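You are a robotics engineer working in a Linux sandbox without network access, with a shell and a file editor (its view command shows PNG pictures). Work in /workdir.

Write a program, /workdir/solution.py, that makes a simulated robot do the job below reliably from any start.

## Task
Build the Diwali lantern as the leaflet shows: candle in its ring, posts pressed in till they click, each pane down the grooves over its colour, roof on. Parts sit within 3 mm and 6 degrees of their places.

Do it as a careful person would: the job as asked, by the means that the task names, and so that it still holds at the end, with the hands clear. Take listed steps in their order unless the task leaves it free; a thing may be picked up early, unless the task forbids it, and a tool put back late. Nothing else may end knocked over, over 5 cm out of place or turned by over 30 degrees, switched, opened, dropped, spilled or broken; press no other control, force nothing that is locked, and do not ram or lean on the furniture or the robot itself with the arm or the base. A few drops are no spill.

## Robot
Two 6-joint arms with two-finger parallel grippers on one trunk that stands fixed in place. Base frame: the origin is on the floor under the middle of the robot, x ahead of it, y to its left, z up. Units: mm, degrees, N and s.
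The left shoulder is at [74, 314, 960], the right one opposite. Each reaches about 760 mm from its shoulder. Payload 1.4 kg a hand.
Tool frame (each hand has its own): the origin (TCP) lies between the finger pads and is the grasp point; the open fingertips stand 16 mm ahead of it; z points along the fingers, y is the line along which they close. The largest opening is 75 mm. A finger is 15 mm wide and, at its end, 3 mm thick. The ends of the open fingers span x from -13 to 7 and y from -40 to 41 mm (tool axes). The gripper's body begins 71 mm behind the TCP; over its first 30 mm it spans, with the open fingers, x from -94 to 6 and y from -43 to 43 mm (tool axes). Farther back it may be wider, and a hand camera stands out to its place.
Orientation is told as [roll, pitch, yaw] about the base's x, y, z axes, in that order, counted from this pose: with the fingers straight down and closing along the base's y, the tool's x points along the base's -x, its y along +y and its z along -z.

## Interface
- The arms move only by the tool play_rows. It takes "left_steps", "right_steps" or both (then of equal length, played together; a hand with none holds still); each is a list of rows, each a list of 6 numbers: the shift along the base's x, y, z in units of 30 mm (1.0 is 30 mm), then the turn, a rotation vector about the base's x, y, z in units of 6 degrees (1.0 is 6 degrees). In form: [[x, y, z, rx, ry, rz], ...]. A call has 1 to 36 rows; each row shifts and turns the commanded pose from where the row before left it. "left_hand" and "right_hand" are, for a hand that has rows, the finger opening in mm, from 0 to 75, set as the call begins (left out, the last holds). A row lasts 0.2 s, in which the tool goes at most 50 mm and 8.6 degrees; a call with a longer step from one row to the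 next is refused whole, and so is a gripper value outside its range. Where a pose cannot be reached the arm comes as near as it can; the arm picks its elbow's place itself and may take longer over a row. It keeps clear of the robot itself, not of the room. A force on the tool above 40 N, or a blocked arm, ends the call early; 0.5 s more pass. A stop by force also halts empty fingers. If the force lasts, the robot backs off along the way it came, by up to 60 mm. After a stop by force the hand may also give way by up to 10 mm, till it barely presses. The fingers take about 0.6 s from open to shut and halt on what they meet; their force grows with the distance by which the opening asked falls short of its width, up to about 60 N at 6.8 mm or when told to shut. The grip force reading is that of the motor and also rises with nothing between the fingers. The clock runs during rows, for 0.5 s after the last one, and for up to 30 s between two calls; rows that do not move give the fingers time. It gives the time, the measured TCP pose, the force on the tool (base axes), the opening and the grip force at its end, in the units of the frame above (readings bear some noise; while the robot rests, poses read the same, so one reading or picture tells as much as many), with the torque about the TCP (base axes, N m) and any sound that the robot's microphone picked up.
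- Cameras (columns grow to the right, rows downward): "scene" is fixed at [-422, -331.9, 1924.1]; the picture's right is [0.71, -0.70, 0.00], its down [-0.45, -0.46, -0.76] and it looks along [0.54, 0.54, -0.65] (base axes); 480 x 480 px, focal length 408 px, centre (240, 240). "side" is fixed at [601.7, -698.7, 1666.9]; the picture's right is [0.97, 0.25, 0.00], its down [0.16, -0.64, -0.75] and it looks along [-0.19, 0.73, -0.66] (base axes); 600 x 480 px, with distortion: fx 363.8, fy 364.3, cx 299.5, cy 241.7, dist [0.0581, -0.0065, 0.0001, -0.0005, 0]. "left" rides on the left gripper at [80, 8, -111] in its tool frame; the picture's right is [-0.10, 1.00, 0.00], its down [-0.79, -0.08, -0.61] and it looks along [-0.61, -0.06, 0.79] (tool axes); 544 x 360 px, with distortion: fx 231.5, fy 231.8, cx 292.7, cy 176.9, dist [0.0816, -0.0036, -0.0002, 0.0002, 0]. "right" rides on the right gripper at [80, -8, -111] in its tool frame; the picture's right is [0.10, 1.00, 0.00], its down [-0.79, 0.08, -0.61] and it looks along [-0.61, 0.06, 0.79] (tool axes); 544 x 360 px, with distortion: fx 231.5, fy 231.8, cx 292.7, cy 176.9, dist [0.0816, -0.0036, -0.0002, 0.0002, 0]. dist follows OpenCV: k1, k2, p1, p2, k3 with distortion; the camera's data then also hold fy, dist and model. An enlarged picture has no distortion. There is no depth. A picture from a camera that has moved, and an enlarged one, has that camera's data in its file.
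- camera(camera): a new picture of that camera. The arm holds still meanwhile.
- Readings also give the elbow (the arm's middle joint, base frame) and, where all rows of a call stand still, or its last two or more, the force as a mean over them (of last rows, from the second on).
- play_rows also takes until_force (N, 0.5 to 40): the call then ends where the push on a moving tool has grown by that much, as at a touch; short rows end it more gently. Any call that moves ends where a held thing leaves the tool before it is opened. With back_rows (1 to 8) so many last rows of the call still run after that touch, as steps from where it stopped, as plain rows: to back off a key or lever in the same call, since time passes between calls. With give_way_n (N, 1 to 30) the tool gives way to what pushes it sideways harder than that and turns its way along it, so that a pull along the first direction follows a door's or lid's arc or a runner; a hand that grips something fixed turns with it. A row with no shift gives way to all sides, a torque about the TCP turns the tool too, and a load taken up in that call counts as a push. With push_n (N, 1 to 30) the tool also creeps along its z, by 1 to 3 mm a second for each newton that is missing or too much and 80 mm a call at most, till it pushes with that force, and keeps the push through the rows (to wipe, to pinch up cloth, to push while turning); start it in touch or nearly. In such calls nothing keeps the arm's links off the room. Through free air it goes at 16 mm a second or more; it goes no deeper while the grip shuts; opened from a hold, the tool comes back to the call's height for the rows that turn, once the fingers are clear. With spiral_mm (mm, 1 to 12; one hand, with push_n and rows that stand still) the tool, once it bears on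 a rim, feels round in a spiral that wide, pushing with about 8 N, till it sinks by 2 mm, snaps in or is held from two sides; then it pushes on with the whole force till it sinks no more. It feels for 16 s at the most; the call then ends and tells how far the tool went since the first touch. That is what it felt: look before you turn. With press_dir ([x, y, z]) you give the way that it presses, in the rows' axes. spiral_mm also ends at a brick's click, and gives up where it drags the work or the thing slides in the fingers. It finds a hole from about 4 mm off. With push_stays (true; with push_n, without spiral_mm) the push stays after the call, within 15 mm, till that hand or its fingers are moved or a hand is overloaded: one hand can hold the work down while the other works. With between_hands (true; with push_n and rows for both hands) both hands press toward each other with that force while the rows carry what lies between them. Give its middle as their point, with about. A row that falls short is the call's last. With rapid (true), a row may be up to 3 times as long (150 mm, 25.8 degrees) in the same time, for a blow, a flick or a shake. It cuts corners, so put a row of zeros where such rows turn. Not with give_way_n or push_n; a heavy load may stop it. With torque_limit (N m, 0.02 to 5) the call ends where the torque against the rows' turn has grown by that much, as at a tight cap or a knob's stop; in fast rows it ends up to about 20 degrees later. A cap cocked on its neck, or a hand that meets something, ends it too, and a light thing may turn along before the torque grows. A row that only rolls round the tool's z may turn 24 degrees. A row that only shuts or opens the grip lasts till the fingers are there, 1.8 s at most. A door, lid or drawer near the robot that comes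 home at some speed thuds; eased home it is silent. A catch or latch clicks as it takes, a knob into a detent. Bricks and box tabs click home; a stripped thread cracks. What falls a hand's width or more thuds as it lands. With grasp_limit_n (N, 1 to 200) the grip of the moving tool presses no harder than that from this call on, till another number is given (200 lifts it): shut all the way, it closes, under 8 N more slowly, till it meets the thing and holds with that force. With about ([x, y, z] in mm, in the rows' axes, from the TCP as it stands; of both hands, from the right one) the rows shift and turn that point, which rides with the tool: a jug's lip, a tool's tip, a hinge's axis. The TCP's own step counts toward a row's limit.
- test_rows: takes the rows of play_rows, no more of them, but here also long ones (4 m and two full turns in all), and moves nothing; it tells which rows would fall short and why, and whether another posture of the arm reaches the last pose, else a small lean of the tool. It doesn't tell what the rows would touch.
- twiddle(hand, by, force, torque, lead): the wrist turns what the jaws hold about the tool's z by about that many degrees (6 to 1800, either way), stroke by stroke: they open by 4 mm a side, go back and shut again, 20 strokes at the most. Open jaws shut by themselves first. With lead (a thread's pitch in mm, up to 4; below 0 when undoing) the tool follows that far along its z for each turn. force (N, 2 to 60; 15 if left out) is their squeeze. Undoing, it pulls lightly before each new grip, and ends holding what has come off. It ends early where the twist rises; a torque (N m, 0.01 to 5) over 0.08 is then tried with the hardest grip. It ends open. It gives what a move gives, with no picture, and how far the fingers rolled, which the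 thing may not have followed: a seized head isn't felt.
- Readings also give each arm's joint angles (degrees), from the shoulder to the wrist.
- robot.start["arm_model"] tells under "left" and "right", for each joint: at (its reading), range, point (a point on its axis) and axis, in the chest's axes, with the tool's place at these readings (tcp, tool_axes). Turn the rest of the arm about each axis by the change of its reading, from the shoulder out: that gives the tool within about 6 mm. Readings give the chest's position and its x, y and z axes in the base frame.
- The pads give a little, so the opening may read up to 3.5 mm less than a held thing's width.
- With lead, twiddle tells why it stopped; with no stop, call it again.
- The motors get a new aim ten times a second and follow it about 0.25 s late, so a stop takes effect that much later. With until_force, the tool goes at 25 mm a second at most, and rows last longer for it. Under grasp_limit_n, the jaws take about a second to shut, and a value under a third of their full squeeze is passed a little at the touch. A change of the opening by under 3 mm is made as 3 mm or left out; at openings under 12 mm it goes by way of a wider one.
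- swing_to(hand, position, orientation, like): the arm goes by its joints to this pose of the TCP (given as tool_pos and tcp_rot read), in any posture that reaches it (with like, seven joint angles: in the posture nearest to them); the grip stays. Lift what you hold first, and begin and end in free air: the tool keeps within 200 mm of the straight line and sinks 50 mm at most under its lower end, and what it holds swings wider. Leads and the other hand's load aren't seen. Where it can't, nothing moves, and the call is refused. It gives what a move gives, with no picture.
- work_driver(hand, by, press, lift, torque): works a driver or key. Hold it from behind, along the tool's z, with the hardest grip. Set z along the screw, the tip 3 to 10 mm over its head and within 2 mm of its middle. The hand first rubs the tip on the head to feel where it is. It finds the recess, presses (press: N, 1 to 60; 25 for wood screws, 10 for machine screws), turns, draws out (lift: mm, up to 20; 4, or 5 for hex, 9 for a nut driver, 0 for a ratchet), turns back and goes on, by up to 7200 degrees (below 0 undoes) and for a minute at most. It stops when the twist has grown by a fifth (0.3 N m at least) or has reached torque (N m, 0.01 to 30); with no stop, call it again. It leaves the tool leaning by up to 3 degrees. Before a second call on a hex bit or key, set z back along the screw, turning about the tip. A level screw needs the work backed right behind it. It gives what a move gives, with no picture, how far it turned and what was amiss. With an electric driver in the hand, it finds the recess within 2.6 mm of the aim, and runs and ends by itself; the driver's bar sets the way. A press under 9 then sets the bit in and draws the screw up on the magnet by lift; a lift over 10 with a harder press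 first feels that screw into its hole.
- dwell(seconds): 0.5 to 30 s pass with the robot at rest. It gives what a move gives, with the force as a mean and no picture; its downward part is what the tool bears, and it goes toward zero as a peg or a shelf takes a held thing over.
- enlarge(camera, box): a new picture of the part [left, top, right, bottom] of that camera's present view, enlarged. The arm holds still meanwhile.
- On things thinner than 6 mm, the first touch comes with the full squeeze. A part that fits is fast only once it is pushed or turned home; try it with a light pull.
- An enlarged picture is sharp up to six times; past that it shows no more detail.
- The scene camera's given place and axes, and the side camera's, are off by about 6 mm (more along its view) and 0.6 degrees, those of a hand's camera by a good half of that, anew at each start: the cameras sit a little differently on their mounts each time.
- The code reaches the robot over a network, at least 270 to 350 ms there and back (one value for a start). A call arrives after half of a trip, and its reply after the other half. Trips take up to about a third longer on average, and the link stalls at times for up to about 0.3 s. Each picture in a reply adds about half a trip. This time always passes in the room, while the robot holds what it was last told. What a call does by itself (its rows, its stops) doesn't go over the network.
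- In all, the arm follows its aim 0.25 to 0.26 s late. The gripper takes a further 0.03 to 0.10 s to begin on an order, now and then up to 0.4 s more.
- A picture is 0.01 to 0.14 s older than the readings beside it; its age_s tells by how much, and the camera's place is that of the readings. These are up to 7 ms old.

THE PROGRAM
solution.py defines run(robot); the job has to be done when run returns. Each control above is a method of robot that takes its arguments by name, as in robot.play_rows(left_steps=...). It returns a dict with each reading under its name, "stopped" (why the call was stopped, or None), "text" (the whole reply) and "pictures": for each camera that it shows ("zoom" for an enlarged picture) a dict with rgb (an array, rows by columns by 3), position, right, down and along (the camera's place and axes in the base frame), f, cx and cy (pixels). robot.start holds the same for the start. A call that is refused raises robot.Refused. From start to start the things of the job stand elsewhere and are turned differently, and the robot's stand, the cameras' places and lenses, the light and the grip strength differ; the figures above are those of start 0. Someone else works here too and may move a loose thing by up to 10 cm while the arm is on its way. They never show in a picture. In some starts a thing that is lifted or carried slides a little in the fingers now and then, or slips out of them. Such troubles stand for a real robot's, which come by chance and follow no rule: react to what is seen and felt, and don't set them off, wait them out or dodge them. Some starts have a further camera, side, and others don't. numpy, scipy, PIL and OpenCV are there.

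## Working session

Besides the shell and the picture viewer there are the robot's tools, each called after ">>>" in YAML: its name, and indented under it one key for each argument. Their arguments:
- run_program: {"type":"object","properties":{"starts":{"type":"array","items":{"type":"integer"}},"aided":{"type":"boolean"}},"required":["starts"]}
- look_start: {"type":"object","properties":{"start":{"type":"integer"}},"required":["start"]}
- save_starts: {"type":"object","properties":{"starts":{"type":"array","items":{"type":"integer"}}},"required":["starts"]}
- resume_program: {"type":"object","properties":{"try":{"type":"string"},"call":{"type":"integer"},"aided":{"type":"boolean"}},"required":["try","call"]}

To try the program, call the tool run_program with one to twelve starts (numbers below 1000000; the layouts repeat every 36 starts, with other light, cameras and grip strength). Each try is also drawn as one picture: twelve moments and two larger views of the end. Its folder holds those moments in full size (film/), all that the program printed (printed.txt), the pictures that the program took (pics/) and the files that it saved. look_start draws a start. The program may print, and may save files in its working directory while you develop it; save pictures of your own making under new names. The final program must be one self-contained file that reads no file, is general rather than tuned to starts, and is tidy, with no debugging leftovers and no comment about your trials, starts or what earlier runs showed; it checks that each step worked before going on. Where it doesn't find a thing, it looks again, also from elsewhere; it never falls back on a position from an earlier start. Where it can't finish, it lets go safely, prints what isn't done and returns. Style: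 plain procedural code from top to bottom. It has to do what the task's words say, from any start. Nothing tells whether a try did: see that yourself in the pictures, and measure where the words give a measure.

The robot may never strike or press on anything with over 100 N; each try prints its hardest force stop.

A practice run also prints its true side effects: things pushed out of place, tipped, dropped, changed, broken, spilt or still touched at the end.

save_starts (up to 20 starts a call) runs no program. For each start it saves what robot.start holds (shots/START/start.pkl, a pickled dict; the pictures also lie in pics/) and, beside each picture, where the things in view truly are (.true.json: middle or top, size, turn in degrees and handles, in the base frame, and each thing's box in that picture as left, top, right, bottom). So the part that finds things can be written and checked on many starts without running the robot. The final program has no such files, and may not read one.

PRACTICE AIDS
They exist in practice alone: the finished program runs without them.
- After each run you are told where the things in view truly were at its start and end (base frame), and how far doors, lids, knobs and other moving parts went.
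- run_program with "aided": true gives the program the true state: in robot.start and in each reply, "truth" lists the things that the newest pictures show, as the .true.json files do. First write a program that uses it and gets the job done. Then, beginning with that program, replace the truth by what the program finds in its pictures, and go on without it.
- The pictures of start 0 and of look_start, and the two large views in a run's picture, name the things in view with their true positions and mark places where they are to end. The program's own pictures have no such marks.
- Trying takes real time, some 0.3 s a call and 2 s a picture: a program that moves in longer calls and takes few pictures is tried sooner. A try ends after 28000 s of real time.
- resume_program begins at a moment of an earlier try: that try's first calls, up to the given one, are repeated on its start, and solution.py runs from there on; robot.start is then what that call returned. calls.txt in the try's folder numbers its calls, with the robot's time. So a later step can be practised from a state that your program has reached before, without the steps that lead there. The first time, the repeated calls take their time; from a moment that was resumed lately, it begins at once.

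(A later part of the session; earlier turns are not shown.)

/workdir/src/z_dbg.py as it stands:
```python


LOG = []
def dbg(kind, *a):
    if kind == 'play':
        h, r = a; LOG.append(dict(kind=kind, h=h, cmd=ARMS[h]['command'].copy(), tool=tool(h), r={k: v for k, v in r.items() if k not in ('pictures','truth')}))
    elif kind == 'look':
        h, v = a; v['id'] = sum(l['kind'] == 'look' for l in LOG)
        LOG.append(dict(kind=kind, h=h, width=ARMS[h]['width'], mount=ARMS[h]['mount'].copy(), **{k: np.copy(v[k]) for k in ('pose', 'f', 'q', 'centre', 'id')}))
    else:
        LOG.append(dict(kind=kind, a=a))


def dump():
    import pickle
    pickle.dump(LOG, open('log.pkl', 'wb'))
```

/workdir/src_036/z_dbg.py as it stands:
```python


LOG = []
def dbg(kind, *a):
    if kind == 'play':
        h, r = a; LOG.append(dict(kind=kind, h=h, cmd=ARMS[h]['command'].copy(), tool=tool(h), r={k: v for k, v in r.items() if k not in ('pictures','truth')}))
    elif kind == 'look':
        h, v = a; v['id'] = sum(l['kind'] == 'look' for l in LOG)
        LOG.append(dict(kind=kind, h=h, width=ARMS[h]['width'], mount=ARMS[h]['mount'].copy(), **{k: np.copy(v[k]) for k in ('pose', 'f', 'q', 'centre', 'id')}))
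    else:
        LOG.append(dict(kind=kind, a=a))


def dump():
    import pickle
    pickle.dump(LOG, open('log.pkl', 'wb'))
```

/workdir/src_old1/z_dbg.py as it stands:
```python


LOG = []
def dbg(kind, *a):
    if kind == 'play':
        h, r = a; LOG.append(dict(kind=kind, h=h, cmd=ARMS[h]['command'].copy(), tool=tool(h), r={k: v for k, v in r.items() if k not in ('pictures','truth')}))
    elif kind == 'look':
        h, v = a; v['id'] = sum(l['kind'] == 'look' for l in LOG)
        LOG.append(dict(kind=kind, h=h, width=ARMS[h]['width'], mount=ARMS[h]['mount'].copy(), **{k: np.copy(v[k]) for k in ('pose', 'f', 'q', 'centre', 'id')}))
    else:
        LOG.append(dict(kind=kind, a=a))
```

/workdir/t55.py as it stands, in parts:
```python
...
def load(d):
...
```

>>> run_program:
  starts: [3,8,13,19]

```text
start 3: the program ran to its end; ended at 593 s after 332 calls; force stops 0; side effects: none; picture: runs/037_start3/film.png
truly, at the start (base frame, mm): lantern base middle [320.0, 122.0, 764.0], turned -1.0 degrees; battery candle middle [285.0, 410.0, 784.0], turned 160.0 degrees; pink lantern pane middle [243.0, -88.0, 807.0], turned -90.0 degrees; yellow lantern pane middle [343.0, -88.0, 807.0], turned -90.0 degrees; green lantern pane middle [393.0, -88.0, 807.0], turned -90.0 degrees; pink lantern pane middle [443.0, -88.0, 807.0], turned -90.0 degrees; yellow lantern pane middle [493.0, -88.0, 807.0], turned -90.0 degrees; green lantern pane middle [293.0, -88.0, 807.0], turned -90.0 degrees; lantern roof middle [378.0, -296.0, 790.0], turned -104.0 degrees; lantern post middle [297.0, 247.0, 818.0], turned -90.0 degrees; lantern post middle [367.0, 247.0, 818.0], turned -90.0 degrees; lantern post middle [437.0, 247.0, 818.0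], turned -90.0 degrees; lantern post middle [297.0, 307.0, 818.0], turned -90.0 degrees; lantern post middle [367.0, 307.0, 818.0], turned -90.0 degrees; lantern post middle [437.0, 307.0, 818.0], turned -90.0 degrees; cream parts board middle [367.0, 77.0, 759.0], turned -90.0 degrees
truly, at the end (base frame, mm): lantern base middle [346.0, 60.0, 764.0], turned -14.0 degrees; battery candle middle [346.0, 60.0, 798.0], turned 75.0 degrees; pink lantern pane middle [292.0, -151.0, 777.0], turned -153.0 degrees; yellow lantern pane middle [343.0, -88.0, 807.0], turned -90.0 degrees; green lantern pane middle [393.0, -88.0, 807.0], turned -90.0 degrees; pink lantern pane middle [443.0, -88.0, 807.0], turned -90.0 degrees; yellow lantern pane middle [493.0, -88.0, 807.0], turned -90.0 degrees; green lantern pane middle [295.0, -88.0, 807.0], turned -90.0 degrees; lantern roof middle [378.0, -296.0, 790.0], turned -104.0 degrees; lantern post middle [413.0, 80.0, 818.0], turned -14.0 degrees; lantern post middle [362.0, 128.0, 818.0], turned -74.0 degrees; lantern post middle [295.0, 108.0, 818.0], turned -74.0 degrees; lantern post middle [397.0, 12.0, 818.0], turned 166.0 degrees; lantern post middle [330.0, -8.0, 818.0], turned 106.0 degrees; lantern post middle [279.0, 40.0, 818.0], turned 106.0 degrees; teacloth middle [395.0, 583.0, 768.0], its own corners [[362.0, 568.0, 745.0], [431.0, 512.0, 746.0], [475.0, 652.0, 746.0], [305.0, 635.0, 746.0]], 29% lying open
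pane let fall at [249. -68. 985.]
Trying again: let fall
Trying again: a move was cut short: out of reach
Trying again: a move was cut short: out of reach
Trying again: a move was cut short: out of reach
Trying again: a move was cut short: out of reach
FAILED pane a move was cut short: out of reach

start 8: the program ran to its end; ended at 2278 s after 1099 calls; force stops 0; side effects: none; picture: runs/037_start8/film.png
truly, at the start (base frame, mm): lantern base middle [491.0, 90.0, 764.0], turned -94.0 degrees; battery candle middle [476.0, 338.0, 784.0], turned -105.0 degrees; pink lantern pane middle [394.0, -147.0, 807.0], turned -90.0 degrees; yellow lantern pane middle [494.0, -147.0, 807.0], turned -90.0 degrees; green lantern pane middle [544.0, -147.0, 807.0], turned -90.0 degrees; pink lantern pane middle [594.0, -147.0, 807.0], turned -90.0 degrees; yellow lantern pane middle [644.0, -147.0, 807.0], turned -90.0 degrees; green lantern pane middle [444.0, -147.0, 807.0], turned -90.0 degrees; lantern roof middle [434.0, -329.0, 790.0], turned 70.0 degrees; lantern post middle [449.0, 188.0, 818.0], turned -90.0 degrees; lantern post middle [519.0, 188.0, 818.0], turned -90.0 degrees; lantern post middle [589.0, 188.0, 818.0], turned -90.0 degrees; lantern post middle [449.0, 248.0, 818.0], turned -90.0 degrees; lantern post middle [519.0, 248.0, 818.0], turned -90.0 degrees; lantern post middle [589.0, 248.0, 818.0], turned -90.0 degrees; teacloth middle [545.0, 533.0, 768.0], its own corners [[512.0, 518.0, 745.0], [581.0, 462.0, 746.0], [625.0, 602.0, 746.0], [455.0, 585.0, 746.0]], 29% lying open
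truly, at the end (base frame, mm): lantern base middle [440.0, 5.0, 764.0], turned -86.0 degrees; battery candle middle [439.0, 4.0, 798.0], turned -144.0 degrees; pink lantern pane middle [384.0, 31.0, 821.0], turned -116.0 degrees; yellow lantern pane middle [490.0, 39.0, 821.0], turned 124.0 degrees; green lantern pane middle [435.0, 65.0, 821.0], turned -175.0 degrees; pink lantern pane middle [494.0, -22.0, 821.0], turned -116.0 degrees; yellow lantern pane middle [506.0, -211.0, 754.0], turned 90.0 degrees; green lantern pane middle [444.0, -56.0, 821.0], turned -176.0 degrees; lantern roof middle [434.0, -330.0, 790.0], turned 70.0 degrees; lantern post middle [509.0, 10.0, 818.0], turned -86.0 degrees; lantern post middle [470.0, 68.0, 818.0], turned -86.0 degrees; lantern post middle [400.0, 63.0, 818.0], turned -86.0 degrees; lantern post middle [479.0, -53.0, 818.0], turned -85.0 degrees; lantern post middle [409.0, -58.0, 818.0], turned -86.0 degrees; lantern post middle [370.0, 0.0, 818.0], turned -86.0 degrees; cream parts board middle [519.0, 17.0, 759.0], turned -90.0 degrees
pane let fall at [378. -41. 980.]
Trying again: let fall
RECOVERED pane
pane let fall at [ 433. -125.  981.]
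Trying again: let fall
RECOVERED pane
pane let fall at [ 468. -132.  985.]
Trying again: let fall
Trying again: a move was cut short: out of reach
RECOVERED pane
pane let fall at [453.  11. 979.]
Trying again: let fall
Trying again: the fingers missed the fallen pane
RECOVERED pane
pane let fall at [ 556. -113.  966.]
Trying again: let fall
RECOVERED pane
pane let fall at [ 593. -161.  972.]
Trying again: let fall
Trying again: the pane could not be set upright
Trying again: the pane could not be set upright
Trying again: the pane could not be set upright
Trying again: a move was cut short: out of reach
FAILED pane the pane could not be set upright

start 13: the program ran to its end; ended at 696 s after 384 calls; force stops 0; side effects: kandil pane pink on the floor; picture: runs/037_start13/film.png
truly, at the start (base frame, mm): lantern base middle [469.0, -84.0, 764.0], turned -50.0 degrees; battery candle middle [485.0, 244.0, 784.0], turned -42.0 degrees; pink lantern pane middle [396.0, -286.0, 807.0], turned -90.0 degrees; yellow lantern pane middle [496.0, -286.0, 807.0], turned -90.0 degrees; green lantern pane middle [546.0, -286.0, 807.0], turned -90.0 degrees; pink lantern pane middle [596.0, -286.0, 807.0], turned -90.0 degrees; yellow lantern pane middle [646.0, -286.0, 807.0], turned -90.0 degrees; green lantern pane middle [446.0, -286.0, 807.0], turned -90.0 degrees; lantern roof middle [576.0, -467.0, 790.0], turned -95.0 degrees; lantern post middle [451.0, 49.0, 818.0], turned -90.0 degrees; lantern post middle [521.0, 49.0, 818.0], turned -90.0 degrees; lantern post middle [591.0, 49.0, 818.0], turned -90.0 degrees; lantern post middle [451.0, 109.0, 818.0], turned -90.0 degrees; lantern post middle [521.0, 109.0, 818.0], turned -90.0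 degrees; lantern post middle [591.0, 109.0, 818.0], turned -90.0 degrees; teacloth middle [545.0, 383.0, 768.0], its own corners [[512.0, 368.0, 745.0], [581.0, 312.0, 746.0], [625.0, 452.0, 746.0], [455.0, 435.0, 746.0]], 29% lying open
truly, at the end (base frame, mm): lantern base middle [442.0, -84.0, 764.0], turned -34.0 degrees; battery candle middle [443.0, -84.0, 798.0], turned -76.0 degrees; pink lantern pane middle [611.0, 15.0, 1.0], turned -84.0 degrees; yellow lantern pane middle [496.0, -286.0, 807.0], turned -90.0 degrees; green lantern pane middle [546.0, -286.0, 807.0], turned -90.0 degrees; pink lantern pane middle [596.0, -286.0, 807.0], turned -90.0 degrees; yellow lantern pane middle [646.0, -286.0, 807.0], turned -90.0 degrees; green lantern pane middle [446.0, -286.0, 807.0], turned -90.0 degrees; lantern roof middle [576.0, -467.0, 790.0], turned -95.0 degrees; lantern post middle [512.0, -88.0, 818.0], turned -94.0 degrees; lantern post middle [481.0, -26.0, 818.0], turned -93.0 degrees; lantern post middle [411.0, -21.0, 818.0], turned -94.0 degrees; lantern post middle [474.0, -147.0, 818.0], turned -33.0 degrees; lantern post middle [404.0, -142.0, 818.0], turned -93.0 degrees; lantern post middle [373.0, -80.0, 818.0], turned -94.0 degrees; teacloth middle [545.0, 383.0, 768.0], its own corners [[512.0, 368.0, 745.0], [581.0, 312.0, 746.0], [625.0, 452.0, 746.0], [455.0, 435.0, 746.0]], 29% lying open
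Trying again: the candle is not where it was
pane let fall at [ 400. -209.  975.]
Trying again: let fall
FAILED pane the pane was not found again

start 19: the program ran to its end; ended at 1238 s after 550 calls; force stops 0; side effects: none; picture: runs/037_start19/film.png
truly, at the start (base frame, mm): lantern base middle [322.0, -16.0, 764.0], turned 11.0 degrees; battery candle middle [351.0, 310.0, 784.0], turned -26.0 degrees; pink lantern pane middle [296.0, -186.0, 807.0], turned -90.0 degrees; yellow lantern pane middle [396.0, -186.0, 807.0], turned -90.0 degrees; green lantern pane middle [446.0, -186.0, 807.0], turned -90.0 degrees; pink lantern pane middle [496.0, -186.0, 807.0], turned -90.0 degrees; yellow lantern pane middle [546.0, -186.0, 807.0], turned -90.0 degrees; green lantern pane middle [346.0, -186.0, 807.0], turned -90.0 degrees; lantern roof middle [434.0, -346.0, 790.0], turned 164.0 degrees; lantern post middle [351.0, 149.0, 818.0], turned -90.0 degrees; lantern post middle [421.0, 149.0, 818.0], turned -90.0 degrees; lantern post middle [491.0, 149.0, 818.0], turned -90.0 degrees; lantern post middle [351.0, 209.0, 818.0], turned -90.0 degrees; lantern post middle [421.0, 209.0, 818.0], turned -90.0 degrees; lantern post middle [491.0, 209.0, 818.0], turned -90.0 degrees; teacloth middle [445.0, 483.0, 768.0], its own corners [[412.0, 468.0, 745.0], [481.0, 412.0, 746.0], [525.0, 552.0, 746.0], [355.0, 535.0, 746.0]], 29% lying open
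truly, at the end (base frame, mm): lantern base middle [337.0, 2.0, 764.0], turned -18.0 degrees; battery candle middle [338.0, 2.0, 798.0], turned -90.0 degrees; pink lantern pane middle [295.0, -126.0, 765.0], turned -82.0 degrees; yellow lantern pane middle [396.0, -186.0, 807.0], turned -90.0 degrees; green lantern pane middle [446.0, -186.0, 807.0], turned -90.0 degrees; pink lantern pane middle [496.0, -186.0, 807.0], turned -90.0 degrees; yellow lantern pane middle [546.0, -186.0, 807.0], turned -90.0 degrees; green lantern pane middle [349.0, -186.0, 807.0], turned -90.0 degrees; lantern roof middle [434.0, -346.0, 790.0], turned 164.0 degrees; lantern post middle [405.0, 16.0, 818.0], turned -78.0 degrees; lantern post middle [359.0, 68.0, 818.0], turned -78.0 degrees; lantern post middle [290.0, 54.0, 818.0], turned -138.0 degrees; lantern post middle [384.0, -50.0, 818.0], turned -18.0 degrees; lantern post middle [315.0, -65.0, 818.0], turned -138.0 degrees; lantern post middle [268.0, -13.0, 818.0], turned -138.0 degrees; cream parts board middle [421.0, -21.0, 759.0], turned -90.0 degrees
pane let fall at [ 301. -126.  990.]
Trying again: let fall
Trying again: the pane could not be set upright
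Trying again: the pane could not be set upright
Trying again: the pane could not be set upright
Trying again: the pane could not be set upright
FAILED pane the pane could not be set upright
```

```bash
cd /workdir && python show.py 037_start3 locate,plan,retry,meet 275 335 | cut -c1-330 | head -12; echo; python show.py 037_start19 locate,plan,retry,meet 270 380 | cut -c1-200; echo; python show.py 037_start13 standing,place,retry 60 130 | cut -c1-200
```

```text
276 plan pane 14.50 right 20 0
286 play right t516 [249.2 -68.3 985.3] F [-0.3 -0.8 -1.9] w 75.0 None ['heard: thud']
286 retry let fall
311 locate pane 111 P(268.7 -98.5 774.2 y23.6 l86.9) P(267.6 -99.4 775.7 y28.4 l90.4) [0.8]
311 plan fallen -0.57 -15.37 right P(-0.0 21.0 92.0 y135.0 l90.0) 26 P(267.6 -99.4 775.7 y28.4 l90.4)
312 play right t564 [ 287.4 -143.4  979.7] F [0.  0.3 0.2] w 26.0 None ['right hand out of reach, approached as far as the arm can: row 9 (row 9: joint 4 at its end (1 is at the shoulder); short by 7.0 mm and 6.0 degrees)']
312 retry a move was cut short: out of reach
316 play right t570 [ 289.4 -145.6  977.7] F [-1.5 -0.4 -1.1] w 26.0 None ['right hand out of reach, approached as far as the arm can: row 1 (row 1: joint 4 at its end (1 is at the shoulder); short by 9.0 mm and 0.0 degrees)']
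316 plan fallen -0.57 -15.37 right P(-0.0 21.0 92.0 y135.0 l90.0) 26 P(267.6 -99.4 775.7 y28.4 l90.4)
317 play right t571 [ 291.  -146.8  976.2] F [-1.1  0.6  0.9] w 26.0 None ['right hand out of reach, approached as far as the arm can: row 1 (row 1: joint 4 at its end (1 is at the shoulder); short by 8.0 mm and 5.0 degrees)']
317 retry a move was cut short: out of reach
321 play right t577 [ 293.5 -146.6  974.4] F [-1.7 -0.1 -1. ] w 26.0 None ['right hand out of reach, approached as far as the arm can: row 1 (row 1: joint 4 at its end (1 is at the shoulder); short by 7.0 mm and 0.0 degrees)']

282 locate pane 97 P(308.9 -84.5 777.5 y-177.1 l77.6) P(308.5 -88.0 779.8 y180.0 l71.7) [0.8]
282 plan fallen 26.75 15.00 right P(-0.0 -19.7 96.9 y90.0 l120.0) 26 P(308.5 -88.0 779.8 y180.0 l71.7)
284 locate pane 98 P(308.5 -88.0 779.8 y180.0 l71.7) P(308.8 -80.2 776.3 y179.5 l72.1) [0.8]
286 meet [-0.8 -0.2 -0.3 -0.   0.1  0.1]
290 locate pane 99 P(309.7 -81.5 952.3 y179.5 l72.1) P(313.3 -81.6 951.2 y178.0 l70.0) [0.6]
290 plan pass 100 -8.23 P(397.3 -44.3 1039.2 y166.3 l55.2) P(6.7 -0.0 86.8 y-0.0 l140.0) P(0.0 16.3 9.8 y-93.2 l58.3)
294 locate pane 100 P(396.1 -46.8 1039.1 y166.3 l55.4) P(397.1 -46.7 1038.6 y169.8 l54.8) [0.8]
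296 meet [-0.2  0.2 -0.  -0.1 -0.  -0.5]
302 locate pane 101 P(324.7 138.8 933.2 y149.9 l14.7) P(325.1 138.6 933.1 y149.4 l15.0) [0.9]
302 plan pass 91 28.23 P(418.1 -29.2 1028.4 y70.3 l39.5) P(-5.3 0.0 17.0 y0.0 l70.0) P(6.1 0.2 87.6 y0.3 l139.7)
306 locate pane 102 P(417.0 -27.7 1031.0 y70.2 l39.9) P(416.4 -30.4 1031.0 y69.3 l39.9) [0.8]
308 meet [-0.  -0.3 -0.3 -0.3 -0.3  0.1]
314 locate pane 103 P(324.7 -139.6 1014.3 y32.2 l84.6) P(326.2 -138.6 1013.1 y29.3 l84.1) [0.8]
314 plan pass 122 -8.23 P(386.6 -52.1 1065.6 y-11.6 l85.3) P(-6.7 0.0 86.8 y180.0 l140.0) P(-6.6 -0.1 16.8 y-0.6 l70.7)
318 locate pane 104 P(387.5 -52.0 1063.6 y-11.8 l85.6) P(389.2 -48.7 1059.4 y-11.7 l86.3) [0.8]
320 meet [-0.8  0.1  0.  -0.4 -0.4 -0.4]
326 locate pane 105 P(327.1 138.0 934.9 y-29.5 l13.8) P(326.6 138.1 933.9 y-29.7 l13.6) [0.9]
326 plan pass 70 28.33 P(424.5 -30.7 1032.9 y-111.1 l46.6) P(5.3 -0.0 17.0 y180.0 l70.0) P(-5.8 -0.1 88.1 y179.6 l140.7)
330 locate pane 106 P(423.3 -29.0 1034.8 y-111.0 l46.9) P(421.9 -31.3 1034.6 y-112.2 l46.8) [0.8]
332 meet [-0.4  0.  -0.2 -0.2 -0.2  0.1]
337 retry the pane could not be set upright
342 locate pane 107 P(327.2 -138.5 1013.4 y-149.1 l84.5) P(328.0 -137.9 1012.1 y-148.6 l83.9) [0.7]
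342 plan pass 139 -8.23 P(391.4 -52.5 1060.7 y-169.3 l80.0) P(6.7 -0.0 86.8 y-0.0 l140.0) P(6.0 0.1 15.9 y178.7 l70.8)
346 locate pane 108 P(391.7 -53.3 1059.4 y-169.9 l80.4) P(391.0 -49.8 1055.9 y-178.5 l84.1) [0.9]
348 meet [-0.3  0.8  0.1 -0.5 -0.2 -0.3]
354 locate pane 109 P(327.0 138.6 935.9 y149.8 l13.6) P(328.3 137.4 934.5 y149.6 l12.6) [0.9]
354 plan pass 95 28.33 P(391.4 -52.5 1060.7 y-169.3 l80.0) P(5.3 -0.0 17.0 y180.0 l70.0) P(6.6 0.1 88.1 y0.0 l141.3)
358 locate pane 110 P(389.9 -51.4 1060.0 y-169.6 l80.0) P(389.2 -56.6 1064.9 y-170.4 l79.9) [0.8]
360 meet [ 0.7  1.1  0.9 -0.  -0.2  0.2]
366 locate pane 111 P(326.0 -137.4 1014.5 y-148.1 l85.0) P(326.2 -137.0 1014.1 y-144.7 l86.5) [0.7]
366 plan pass 130 -8.23 P(391.4 -52.5 1060.7 y-169.3 l80.0) P(6.7 -0.0 86.8 y-0.0 l140.0) P(6.1 0.2 17.6 y178.7 l68.2)
370 locate pane 112 P(391.6 -52.2 1059.1 y-169.7 l80.5) P(390.5 -49.1 1054.4 y-169.8 l80.9) [0.8]
372 meet [ 0.6 -0.4 -1.4 -0.6 -0.2 -0.4]
378 locate pane 113 P(326.8 138.2 936.5 y150.5 l13.6) P(326.1 138.3 937.2 y149.9 l13.7) [0.9]
378 plan pass 95 28.23 P(418.1 -29.2 1028.4 y70.3 l39.5) P(-5.3 0.0 17.0 y0.0 l70.0) P(4.4 0.1 85.9 y-0.1 l140.4)

64 standing base 29 P(476.5 -74.7 766.3 y10.7 l0.0) P(475.0 -73.4 765.8 y10.8 l0.1) 0.88
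76 standing base 30 P(447.8 -72.4 766.3 y25.1 l0.0) P(448.1 -72.3 765.3 y27.5 l0.2) 0.90
79 standing candle 31 P(485.0 251.0 752.3 y0.0 l0.0) P(496.2 242.7 754.2 y0.1 l0.2) 0.12
79 retry the candle is not where it was
99 place candle 0.89 P(554.0 221.0 805.3 y0.0 l0.0)
99 place candle 0.55 P(389.0 -370.0 805.3 y0.0 l0.0)
99 place candle 0.22 P(389.0 -400.0 805.3 y0.0 l0.0)
101 standing candle 39 P(554.0 221.0 751.3 y0.0 l0.0) P(551.2 220.5 750.0 y-0.1 l0.6) 0.90
103 standing candle 40 P(551.2 220.5 750.0 y-0.1 l0.6) P(551.4 219.0 751.2 y-0.3 l0.5) 0.84
128 standing post 50 P(451.7 117.2 766.3 y31.6 l0.0) P(452.9 117.9 765.2 y31.0 l0.4) 0.76
```

```bash
cd /workdir && python -c "
import pickle
s=pickle.load(open('shots/0/start.pkl','rb'))
for h in ('left','right'): print([(j['at'],j['range']) for j in s['arm_model'][h]['joints']] if isinstance(s['arm_model'][h],dict) and 'joints' in s['arm_model'][h] else s['arm_model'][h])
" | cut -c1-600; python show.py 037_start8 plan,retry,locate 280 1100 | grep -B3 -A1 "retry a move\|fingers missed" | cut -c1-260;  python show.py 037_start8 plan 280 1100 | grep plan | cut -c1-170 | head -30
```

```text
{'at': [-43.67, 4.04, 0.0, 102.19, 73.54, 90.53, -43.39], 'range': [[-148.0, 173.0], [-88.0, 118.0], [0.0, 0.0], [2.0, 175.0], [-88.0, 88.0], [2.0, 178.0], [-118.0, 118.0]], 'point': [[60.0, 300.0, -40.9], [74.5, 313.8, 0.0], [74.5, 313.8, 0.0], [88.0, 326.6, 263.3], [270.3, 500.6, 252.4], [299.0, 528.1, 178.6], [270.3, 501.2, 143.1]], 'axis': [[0.0, 0.0, -1.0], [-0.6904, 0.7234, 0.0], [0.0, 0.0, 0.0], [-0.6904, 0.7234, 0.0], [-0.6904, 0.7234, 0.0], [0.7234, 0.6904, 0.0038], [0.0036, -0.0093, 1.0]], 'slides': [False, False, False, False, False, False, False], 'tcp': [225.8, 502.2, 12.3], 'tool
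{'at': [-23.36, 6.58, 0.0, 99.79, 73.97, 90.49, -23.16], 'range': [[-148.0, 173.0], [-88.0, 118.0], [0.0, 0.0], [2.0, 175.0], [-88.0, 88.0], [2.0, 178.0], [-118.0, 118.0]], 'point': [[60.0, -300.0, -40.9], [78.4, -307.9, 0.0], [78.4, -307.9, 0.0], [106.1, -319.9, 262.3], [337.5, -419.8, 250.8], [373.3, -435.3, 176.5], [336.7, -419.9, 141.5]], 'axis': [[0.0, 0.0, 1.0], [0.3965, 0.918, 0.0], [0.0, 0.0, 0.0], [0.3965, 0.918, 0.0], [0.3965, 0.918, 0.0], [-0.918, 0.3965, 0.0059], [-0.0089, -0.0056, -0.9999]], 'slides': [False, False, False, False, False, False, False], 'tcp': [291.6, -420.4, 10.9],
432 plan fallen 20.03 3.04 right P(-6.0 0.0 85.0 y-0.0 l90.0) 71.70 P(473.8 -132.2 770.5 y-110.6 l89.6)
434 locate pane 147 P(473.8 -132.2 770.5 y-110.6 l89.6) P(473.3 -129.6 770.7 y-152.5 l89.2) [0.8]
439 play right t808 [ 387.2 -129.5  993.2] F [-3.2 -1.4 -0.8] w 55.9 None ['right hand out of reach, approached as far as the arm can: row 7 (row 7: joint 4 at its end (1 is at the shoulder); short by 8.0 mm and 0.0 degrees)']
439 retry a move was cut short: out of reach
443 play right t814 [ 388.2 -126.5  992.2] F [-1.4 -1.1 -1.4] w 55.9 None ['right hand out of reach, approached as far as the arm can: row 1 (row 1: joint 4 at its end (1 is at the shoulder); short by 8.0 mm and 0.0 degrees)']
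--
590 locate pane 203 P(385.4 -15.4 823.1 y96.4 l114.7) P(384.6 -9.5 824.2 y89.1 l118.9) [0.7]
590 plan fallen 6.45 -2.00 left P(10.9 0.0 10.1 y0.0 l75.0) 71.70 P(384.6 -9.5 824.2 y89.1 l118.9)
594 locate pane 204 P(384.6 -9.5 824.2 y89.1 l118.9) P(391.8 -0.7 843.9 y84.2 l123.5) [0.7]
599 retry the fingers missed the fallen pane
622 locate pane 212 P(343.9 8.3 888.9 y-14.0 l114.8) P(341.8 13.1 885.7 y3.4 l115.1) [0.1]
--
1040 play left t2132 [ 366.8   50.2 1128.2] F [ 0.6  1.6 -0.8] w 75.1 None ['left hand out of reach, approached as far as the arm can: row 17 (row 17: the arm would meet the other arm; short by 22.0 mm and 2.0 degrees)']
1041 locate pane 321 P(395.8 -33.0 1022.0 y9.0 l36.1) P(394.0 -29.9 1024.1 y8.9 l37.7) [0.6]
1042 play left t2134 [ 369.2   47.5 1129.9] F [0.1 1.4 0.7] w 75.1 None ['left hand out of reach, approached as far as the arm can: row 1 (row 1: the arm would meet the other arm; short by 8.0 mm and 1.0 degrees)']
1042 retry a move was cut short: out of reach
1047 locate pane 322 P(392.6 -31.7 1019.2 y8.3 l38.2) P(394.5 -34.1 1016.1 y8.6 l36.4) [0.8]
298 plan pane -2.45 left 20 0
322 plan pane 14.39 right 30 0
357 plan fallen 20.98 5.55 right P(-0.0 -19.7 96.9 y90.0 l120.0) 26 P(480.8 -13.6 799.0 y155.8 l89.6)
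366 plan pass 114 27.90 P(374.6 -32.2 1034.9 y162.0 l49.4) P(7.1 -0.0 86.2 y-0.0 l135.0) P(-0.1 24.4 10.1 y-90.8 l65.1)
397 plan pane 14.80 right 20 0
432 plan fallen 20.03 3.04 right P(-6.0 0.0 85.0 y-0.0 l90.0) 71.70 P(473.8 -132.2 770.5 y-110.6 l89.6)
444 plan pass 181 17.26 P(417.7 -28.8 1027.9 y96.5 l38.7) P(7.1 -0.0 86.2 y-0.0 l135.0) P(-13.2 0.5 19.6 y-172.9 l91.1)
475 plan pane 14.50 right 40 0
590 plan fallen 6.45 -2.00 left P(10.9 0.0 10.1 y0.0 l75.0) 71.70 P(384.6 -9.5 824.2 y89.1 l118.9)
703 plan fallen 16.65 -2.00 right P(-0.0 18.5 97.9 y-90.0 l135.0) 26 P(481.4 26.2 772.8 y-84.9 l57.4)
711 plan pass 92 27.80 P(372.0 -42.1 1051.1 y-30.2 l69.5) P(-6.2 0.0 87.4 y180.0 l145.0) P(0.2 -25.6 11.7 y89.6 l47.5)
739 plan pane 14.41 right 45 0
774 plan fallen 26.61 10.99 right P(-0.0 -21.1 93.6 y-90.0 l105.0) 26 P(562.7 30.4 785.9 y-179.8 l89.7)
783 plan pass 23 24.86 P(412.4 -38.4 1034.2 y-172.5 l48.4) P(6.2 -0.0 87.4 y-0.0 l145.0) P(-0.5 19.5 12.4 y91.8 l77.3)
814 plan pane 14.85 right 35 0
849 plan fallen 21.84 6.47 right P(4.7 0.0 87.9 y180.0 l120.0) 71.70 P(702.7 -156.9 769.9 y113.5 l90.2)
857 plan pass 126 -41.08 P(389.2 -52.1 1060.8 y-170.9 l80.2) P(7.1 -0.0 86.2 y-0.0 l135.0) P(3.9 -0.1 19.3 y-178.4 l59.1)
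869 plan pass 108 27.04 P(444.4 14.0 1042.6 y114.2 l59.5) P(-5.3 0.0 23.0 y-0.0 l110.0) P(5.2 0.1 84.5 y0.4 l135.1)
881 plan pass 112 -42.67 P(444.4 14.0 1042.6 y114.2 l59.5) P(7.1 -0.0 86.2 y-0.0 l135.0) P(-4.1 0.0 21.8 y0.9 l109.7)
893 plan pass 109 27.04 P(444.4 14.0 1042.6 y114.2 l59.5) P(-5.3 0.0 23.0 y-0.0 l110.0) P(6.6 0.1 85.9 y0.6 l135.2)
909 plan pass 112 -42.67 P(444.4 14.0 1042.6 y114.2 l59.5) P(7.1 -0.0 86.2 y-0.0 l135.0) P(-3.9 0.1 22.1 y1.0 l110.1)
921 plan pass 109 27.04 P(444.4 14.0 1042.6 y114.2 l59.5) P(-5.3 0.0 23.0 y-0.0 l110.0) P(6.5 0.1 84.6 y0.8 l135.2)
933 plan pass 112 -42.67 P(444.4 14.0 1042.6 y114.2 l59.5) P(7.1 -0.0 86.2 y-0.0 l135.0) P(-3.8 0.1 20.6 y0.6 l110.0)
945 plan pass 109 27.04 P(444.4 14.0 1042.6 y114.2 l59.5) P(-5.3 0.0 23.0 y-0.0 l110.0) P(4.7 0.0 85.1 y0.7 l134.9)
961 plan pass 112 -42.67 P(444.4 14.0 1042.6 y114.2 l59.5) P(7.1 -0.0 86.2 y-0.0 l135.0) P(-3.8 0.1 20.1 y1.2 l109.9)
973 plan pass 109 27.04 P(444.4 14.0 1042.6 y114.2 l59.5) P(-5.3 0.0 23.0 y-0.0 l110.0) P(6.4 0.0 84.7 y0.2 l135.2)
985 plan pass 112 -42.67 P(444.4 14.0 1042.6 y114.2 l59.5) P(7.1 -0.0 86.2 y-0.0 l135.0) P(-5.0 0.0 22.2 y0.0 l110.0)
997 plan pass 109 27.04 P(444.4 14.0 1042.6 y114.2 l59.5) P(-5.3 0.0 23.0 y-0.0 l110.0) P(5.7 0.1 85.8 y0.9 l135.0)
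1013 plan pass 117 -42.71 P(444.4 14.0 1042.6 y114.2 l59.5) P(7.1 -0.0 86.2 y-0.0 l135.0) P(-4.6 0.1 20.0 y1.7 l109.6)
1025 plan pass 113 27.66 P(418.1 -29.2 1028.4 y70.3 l39.5) P(-6.0 0.0 19.0 y180.0 l90.0) P(5.9 0.0 89.1 y0.5 l137.7)
```

```bash
cd /workdir; ls; cat mk.sh; wc -l src/*.py; cat px3.py
```

```text
basefit.py
dev.py
devlib.py
good_028.py
good_031.py
kin.py
lay.py
lib0.py
lib1.py
lib2.py
mk.sh
mont.py
new1.py
new2.py
p1.py
p2.py
p3.py
p4.py
p5.py
pics
probe_hand.py
probe_pics.py
probe_zoom.py
px.py
px.tmp
px2.py
px3.py
runs
shots
show.py
solution.py
src
src_036
src_old1
start0
sub.py
t1.py
t10.py
t11.py
t12.py
t13.py
t14.py
t15.py
t16.py
t17.py
t18.py
t19.py
t2.py
t20.py
t21.py
t22.py
t23.py
t24.py
t25.py
t26.py
t27.py
t28.py
t29.py
t3.py
t30.py
t31.py
t32.py
t33.py
t34.py
t4.py
t40.py
t41.py
t42.py
t43.py
t44.py
t45.py
t46.py
t47.py
t48.py
t49.py
t5.py
t50.py
t51.py
t52.py
t53.py
t54.py
t55.py
t56.py
t57.py
t58.py
t6.py
t60.py
t61.py
t62.py
t63.py
t64.py
t65.py
t66.py
t67.py
t68.py
t69.py
t7.py
t70.py
t71.py
t72.py
t73.py
t74.py
t75.py
t76.py
t77.py
t78.py
t79.py
t8.py
t80.py
t81.py
t82.py
t83.py
t84.py
t85.py
t86.py
t87.py
t88.py
t89.py
t9.py
v
#!/bin/bash
cd /workdir; cat src/[a-j]_*.py $1 src/z_dbg.py > solution.py; python -c "import solution" && wc -l solution.py
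   76 src/a_geom.py
  182 src/b_arm.py
  195 src/c_vision.py
   98 src/d_models.py
  180 src/e_find.py
   44 src/f_calib.py
  150 src/g_plan.py
  341 src/h_handle.py
  146 src/i_survey.py
  266 src/i_troubles.py
  110 src/j_job.py
   16 src/z_dbg.py
 1804 total
_pick_up = pick_up
RNG = []
def pick_up(robot, part, seat):
    _pick_up(robot, part, seat)
    hand, rng = holder(part), RNG[0]
    if part["kind"] in CHANCE and not part.get("dropped") and rng.random() < CHANCE[part["kind"]]:
        part["dropped"] = True
        T = tool(hand); s = rng.uniform(0, 0.8) * (rng.random() < .7); d = (part_of('base')['pose'] @ seat)[:2, 3] - T[:2, 3]
        move(robot, hand, [shift(*(d * s), -5) @ T])
        set_fingers(robot, hand, 75); print(part['kind'], 'let fall at', tool(hand)[:3, 3].round())
        raise Trouble('let fall')

CHANCE = {}
def run(robot):
    wake(robot)
    RNG.append(np.random.default_rng(int(abs(robot.start['left_tool_pos'][0]) * 10)))
    CHANCE.update(MODE)
    try:
        survey(robot)
        persist(robot, centre_base)
        for kind in ("candle", "post", "pane", "roof"):
            for part in sorted((p for p in PARTS if p["kind"] == kind), key=lambda p: p["pose"][0, 3] - 0.3 * p["pose"][1, 3]):
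                try:
                    persist(robot, fit_part, part)
                    if part.get('dropped'): print('RECOVERED', kind)
                except Trouble as t:
                    print('FAILED', kind, t.args[0]); dbg('failed')
                    for hand in HANDS:
                        if ARMS[hand]['load'] is not None: put_back(robot, hand)
                    return
            if kind == list(MODE)[-1]: break
    finally:
        dump()
STOP = []
MODE = {'post': 0.15, 'pane': 1}
```

```bash
cd /workdir; cat src/a_geom.py src/b_arm.py
```

```text
"""Builds the Diwali lantern: candle, six posts, six panes, roof.

Lengths are in mm and angles in degrees. A pose is a 4 x 4 matrix. Parts are measured by
fitting their edges to the hand cameras' pictures, always beside the place they go to.
"""
import functools
import itertools

import cv2
import numpy as np
from scipy.optimize import least_squares
from scipy.spatial import ConvexHull
from scipy.spatial.transform import Rotation
from scipy.special import ndtr

inv = np.linalg.inv
norm = np.linalg.norm


# ---------------------------------------------------------------- poses

def shift(x, y, z):
    T = np.eye(4)
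    T[:3, 3] = x, y, z
    return T


def turn(axis, angle):
    i, j = {"x": (1, 2), "y": (2, 0), "z": (0, 1)}[axis]
    T = np.eye(4)
    T[i, i] = T[j, j] = np.cos(np.radians(angle))
    T[j, i] = np.sin(np.radians(angle))
    T[i, j] = -T[j, i]
    return T


def pose_of(x):
    """Pose(s) from [shift, rotation vector]."""
    x = np.asarray(x, float)
    T = np.zeros(x.shape[:-1] + (4, 4))
    T[..., :3, :3] = Rotation.from_rotvec(x[..., 3:], degrees=True).as_matrix()
    T[..., :3, 3] = x[..., :3]
    T[..., 3, 3] = 1
    return T


def difference(A, B):
    """The shift and the turn, in base axes, that take pose A to pose B."""
    spin = Rotation.from_matrix(B[:3, :3] @ A[:3, :3].T).as_rotvec(degrees=True)
    return np.r_[B[:3, 3] - A[:3, 3], spin]


def apply(T, points):
    return np.asarray(points, float) @ T[:3, :3].T + T[:3, 3]


def yaw_of(T):
    return np.degrees(np.arctan2(T[1, 0], T[0, 0]))


def lean_of(T):
    return np.degrees(np.arccos(np.clip(T[2, 2], -1, 1)))


def standing(x, y, z, yaw=0):
    return shift(x, y, z) @ turn("z", yaw)


def level(T):
    return standing(*T[:3, 3], yaw_of(T))


def wrap(angle, period=360):
    return (angle + period / 2) % period - period / 2


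# ---------------------------------------------------------------- arms

HANDS = {"left": 1, "right": -1}
OTHER = {"left": "right", "right": "left"}
DOWN = np.diag([-1.0, 1, -1, 1])
STIFFNESS = np.array([1.3, 1.3, 1.3, 0.24, 0.2, 0.2])       # N m per degree
FRICTION = np.array([0.2, 0.55, 0.35, 0.25, 0.25, 0.25])    # degrees by which a moving joint trails
RUN_UP = np.array([1.1, 1.8, 1.6, 1.4, 1.4, 1.4])           # degrees that surely take up friction and play
ARMS = {}


def forward(hand, q):
    return (shift(60, 300 * HANDS[hand], 960) @ turn("z", q[0]) @ shift(20, 0, 0) @ turn("y", q[1])
            @ shift(0, 0, 264) @ turn("y", q[2]) @ shift(245, 0, 60) @ turn("y", q[3]) @ shift(74, 0, 0)
            @ turn("z", q[4]) @ turn("x", q[5]) @ shift(166.3, 0, -44) @ turn("y", 90))


def inverse(hand, T):
    """Heading, shoulder, elbow, wrist pitch, yaw and roll; out of reach, the arm comes out stretched."""
    wrist = apply(T, [-44, 0, -166.3]) - [60, 300 * HANDS[hand], 960]
    heading = np.degrees(np.arctan2(wrist[1], wrist[0]))
    M = turn("z", -heading) @ T @ turn("y", -90)
    pitch, yaw = np.degrees([np.arctan2(-M[2, 0], M[0, 0]), np.arcsin(np.clip(M[1, 0], -1, 1))])
    N = turn("z", -yaw) @ turn("y", -pitch) @ M
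    x = np.hypot(wrist[0], wrist[1]) - 20 - 74 * np.cos(np.radians(pitch))
    z = wrist[2] + 74 * np.sin(np.radians(pitch))
    span = np.hypot(x, z)
    shoulder = np.arctan2(x, z) - np.arccos(np.clip((264 ** 2 + span ** 2 - 245 ** 2 - 60 ** 2) / (528 * span), -1, 1))
    forearm = np.degrees(np.arctan2(264 * np.cos(shoulder) - z, x - 264 * np.sin(shoulder)) + np.arctan2(60, 245))
    shoulder = np.degrees(shoulder)
    return np.array([heading, shoulder, forearm - shoulder, pitch - forearm, yaw, np.degrees(np.arctan2(N[2, 1], N[1, 1]))])


def joints_for(hand, T):
    return inverse(hand, T) - ARMS[hand]["offset"]


def margin(hand, T):
    """How many degrees the joints keep from the ends of their usable ranges at this pose."""
    q = joints_for(hand, T)
    return min((inverse(hand, T)[2] + 62) / 2, (q[2] + 62) / 2, 50 - q[2], q[1] + 40, *([84, 80, 110] - abs(q[3:])))


def tool(hand):
    return forward(hand, ARMS[hand]["q"] + ARMS[hand]["offset"])


def pointing(heading, tilt):
    """Fingers down, turned to a heading and tilted out along it."""
    return turn("z", heading) @ turn("y", -tilt) @ DOWN


def bearing(hand, point):
    return np.degrees(np.arctan2(point[1] - 300 * HANDS[hand], point[0] - 60))


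def pose_in(reply, hand):
    T = shift(*reply[hand + "_tool_pos"])
    T[:3, :3] = Rotation.from_euler("xyz", reply[hand + "_tcp_rot"], degrees=True).as_matrix()
    return T @ DOWN


def take_readings(reply):
    for hand, arm in ARMS.items():
        arm["q"] = inverse(hand, pose_in(reply, hand))
        arm["width"] = reply[hand + "_grip_width"]


def wake(robot):
    for hand, side in HANDS.items():
        mount = shift(80.5, 7.9 * side, -110.6) @ turn("z", 90 + 5.6 * side) @ turn("x", -37.74)
        ARMS[hand] = {"command": pose_in(robot.start, hand), "offset": np.zeros(6), "bias": np.zeros(6),
                      "sense": np.zeros(6), "mount": mount, "white": np.ones(3), "load": None, "heard": ""}
    take_readings(robot.start)


def play(robot, hand, commands, stride=35, **options):
    """Sends the arm through these commanded poses. Returns why it stopped short, or None."""
    arm = ARMS[hand]
    rows, poses = [], [arm["command"]]
    for T in commands:
        start, move = poses[-1], difference(poses[-1], T)
        count = int(np.ceil(max(norm(move[:3]) / stride, norm(move[3:]) / 7, 1e-3)))
        for k in range(1, count + 1):
            rows.append((move / count / [30, 30, 30, 6, 6, 6]).tolist())
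            poses.append(shift(*start[:3, 3]) @ pose_of(move * k / count) @ shift(*-start[:3, 3]) @ start)
    for k in range(0, len(rows), 36):
        reply = robot.play_rows(**{hand + "_steps": rows[k:k + 36]}, **options)
        take_readings(reply)
        stopped = reply["stopped"] or ("out of reach" if "out of reach" in reply["text"] else None)
        arm["command"] = pose_in(reply, hand) if stopped else poses[min(k + 36, len(rows))]
        arm["heard"] += "".join(line for line in reply["text"].splitlines() if line.startswith("heard"))
        dbg("play", hand, reply)  #DBG
        if stopped:
            return stopped
    return None


def glide(robot, hand, path, stride=35, push=0, steady=False, **options):
    """Follows a path of joint angles, leading each joint by its friction; push is a downward force.

    If steady, the joints start out with just the lead that they have now."""
    arm = ARMS[hand]
    last, commands = arm["q"], []
    bias = inverse(hand, arm["command"]) - last - arm["sense"] * FRICTION if steady else arm["bias"]
    for q in path:
        arm["sense"] = np.where(abs(q - last) > 0.15, np.sign(q - last), arm["sense"])
        last = np.where(abs(q - last) > 0.15, q, last)
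        lead = bias + arm["sense"] * FRICTION
        if push:
            rise = [forward(hand, q + d)[2, 3] - forward(hand, q)[2, 3] for d in 0.01 * np.eye(6)]
            lead = lead - push * np.degrees(rise) / 10 / STIFFNESS
        commands.append(forward(hand, q + lead))
    return play(robot, hand, commands, stride, **options)


def between(hand, A, B, stride):
    """Poses on the way from A to B, which runs round the arm's foot as far as their bearings differ."""
    foot = shift(60, 300 * HANDS[hand], 0)
    a, b = bearing(hand, A[:3, 3]), bearing(hand, B[:3, 3])
    whole = difference(A, B)
    count = int(np.ceil(max(norm(whole[:3]) / stride, norm(whole[3:]) / 6, 1e-3)))
    A, B = turn("z", -a) @ inv(foot) @ A, turn("z", -b) @ inv(foot) @ B
    move, at = difference(A, B), shift(*A[:3, 3])
    return [foot @ turn("z", a + (b - a) * s) @ at @ pose_of(move * s) @ inv(at) @ A for s in np.arange(1, count + 1) / count]


def move(robot, hand, poses, stride=30, **options):
    """Moves through these poses, with a short halt at each corner."""
    path, last = [], tool(hand)
    for T in poses:
        path += path[-1:] + [joints_for(hand, P) for P in between(hand, last, T, stride)]
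        last = T
    return glide(robot, hand, path, 45, **options)


def swing(robot, hand, T):
    """Goes to a pose by turning each joint evenly."""
    return glide(robot, hand, np.linspace(ARMS[hand]["q"], joints_for(hand, T), 13)[1:], 40)


def land(robot, hand, T, drop=12, free=True, **options):
    """Comes straight down on T by drop, after a run-up that moves each joint the same way every time.

    In free air, what the arm misses by teaches it how far to lead its joints."""
    arm = ARMS[hand]
    goal = joints_for(hand, T)
    fall = goal - joints_for(hand, shift(0, 0, drop) @ T)
    still = abs(fall) < np.minimum(1.0, 12 / drop)
    fall[still] = 0
    top = goal - fall * (1 + 10 / drop) - still * RUN_UP
    count = int(np.ceil(drop / 7))
    path = [top, top, (top + goal - fall) / 2] + [goal - fall * (1 - k / count) for k in range(count + 1)] + [goal]
    stopped = glide(robot, hand, path, 25, **options)
    dbg("land", hand, drop, free, difference(T, tool(hand)), arm["q"] - goal, arm["bias"].copy(), still * 1, goal, fall)  #DBG
    miss = difference(T, tool(hand))
    if stopped or not free:
        return stopped
    if miss[2] < 9:
        aside = joints_for(hand, shift(0, 0, miss[2]) @ T) - arm["q"]
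        arm["bias"] += np.clip(0.45 * aside + 0.15 * (goal - arm["q"]), -0.5, 0.5)
    return "the hand met something" if miss[2] > 9 or norm(miss[:2]) > 11 else None


def steady_at(robot, hand, T):
    """Lands on a pose in free air till the arm comes to rest right there."""
    for _ in range(5):
        if norm(difference(T, tool(hand))[:2]) < 4:
            return
        land(robot, hand, T, 8)


def sink(robot, hand, depth, stride=5):
    """Goes on straight down from where a landing has come to rest."""
    depths = np.linspace(0, depth, int(np.ceil(depth / stride)) + 1)[1:]
    return glide(robot, hand, [joints_for(hand, shift(0, 0, -d) @ tool(hand)) for d in depths], 25, steady=True)


def set_fingers(robot, hand, opening, **options):
    play(robot, hand, [ARMS[hand]["command"]] * 5, **{hand + "_hand": opening}, **options)
```

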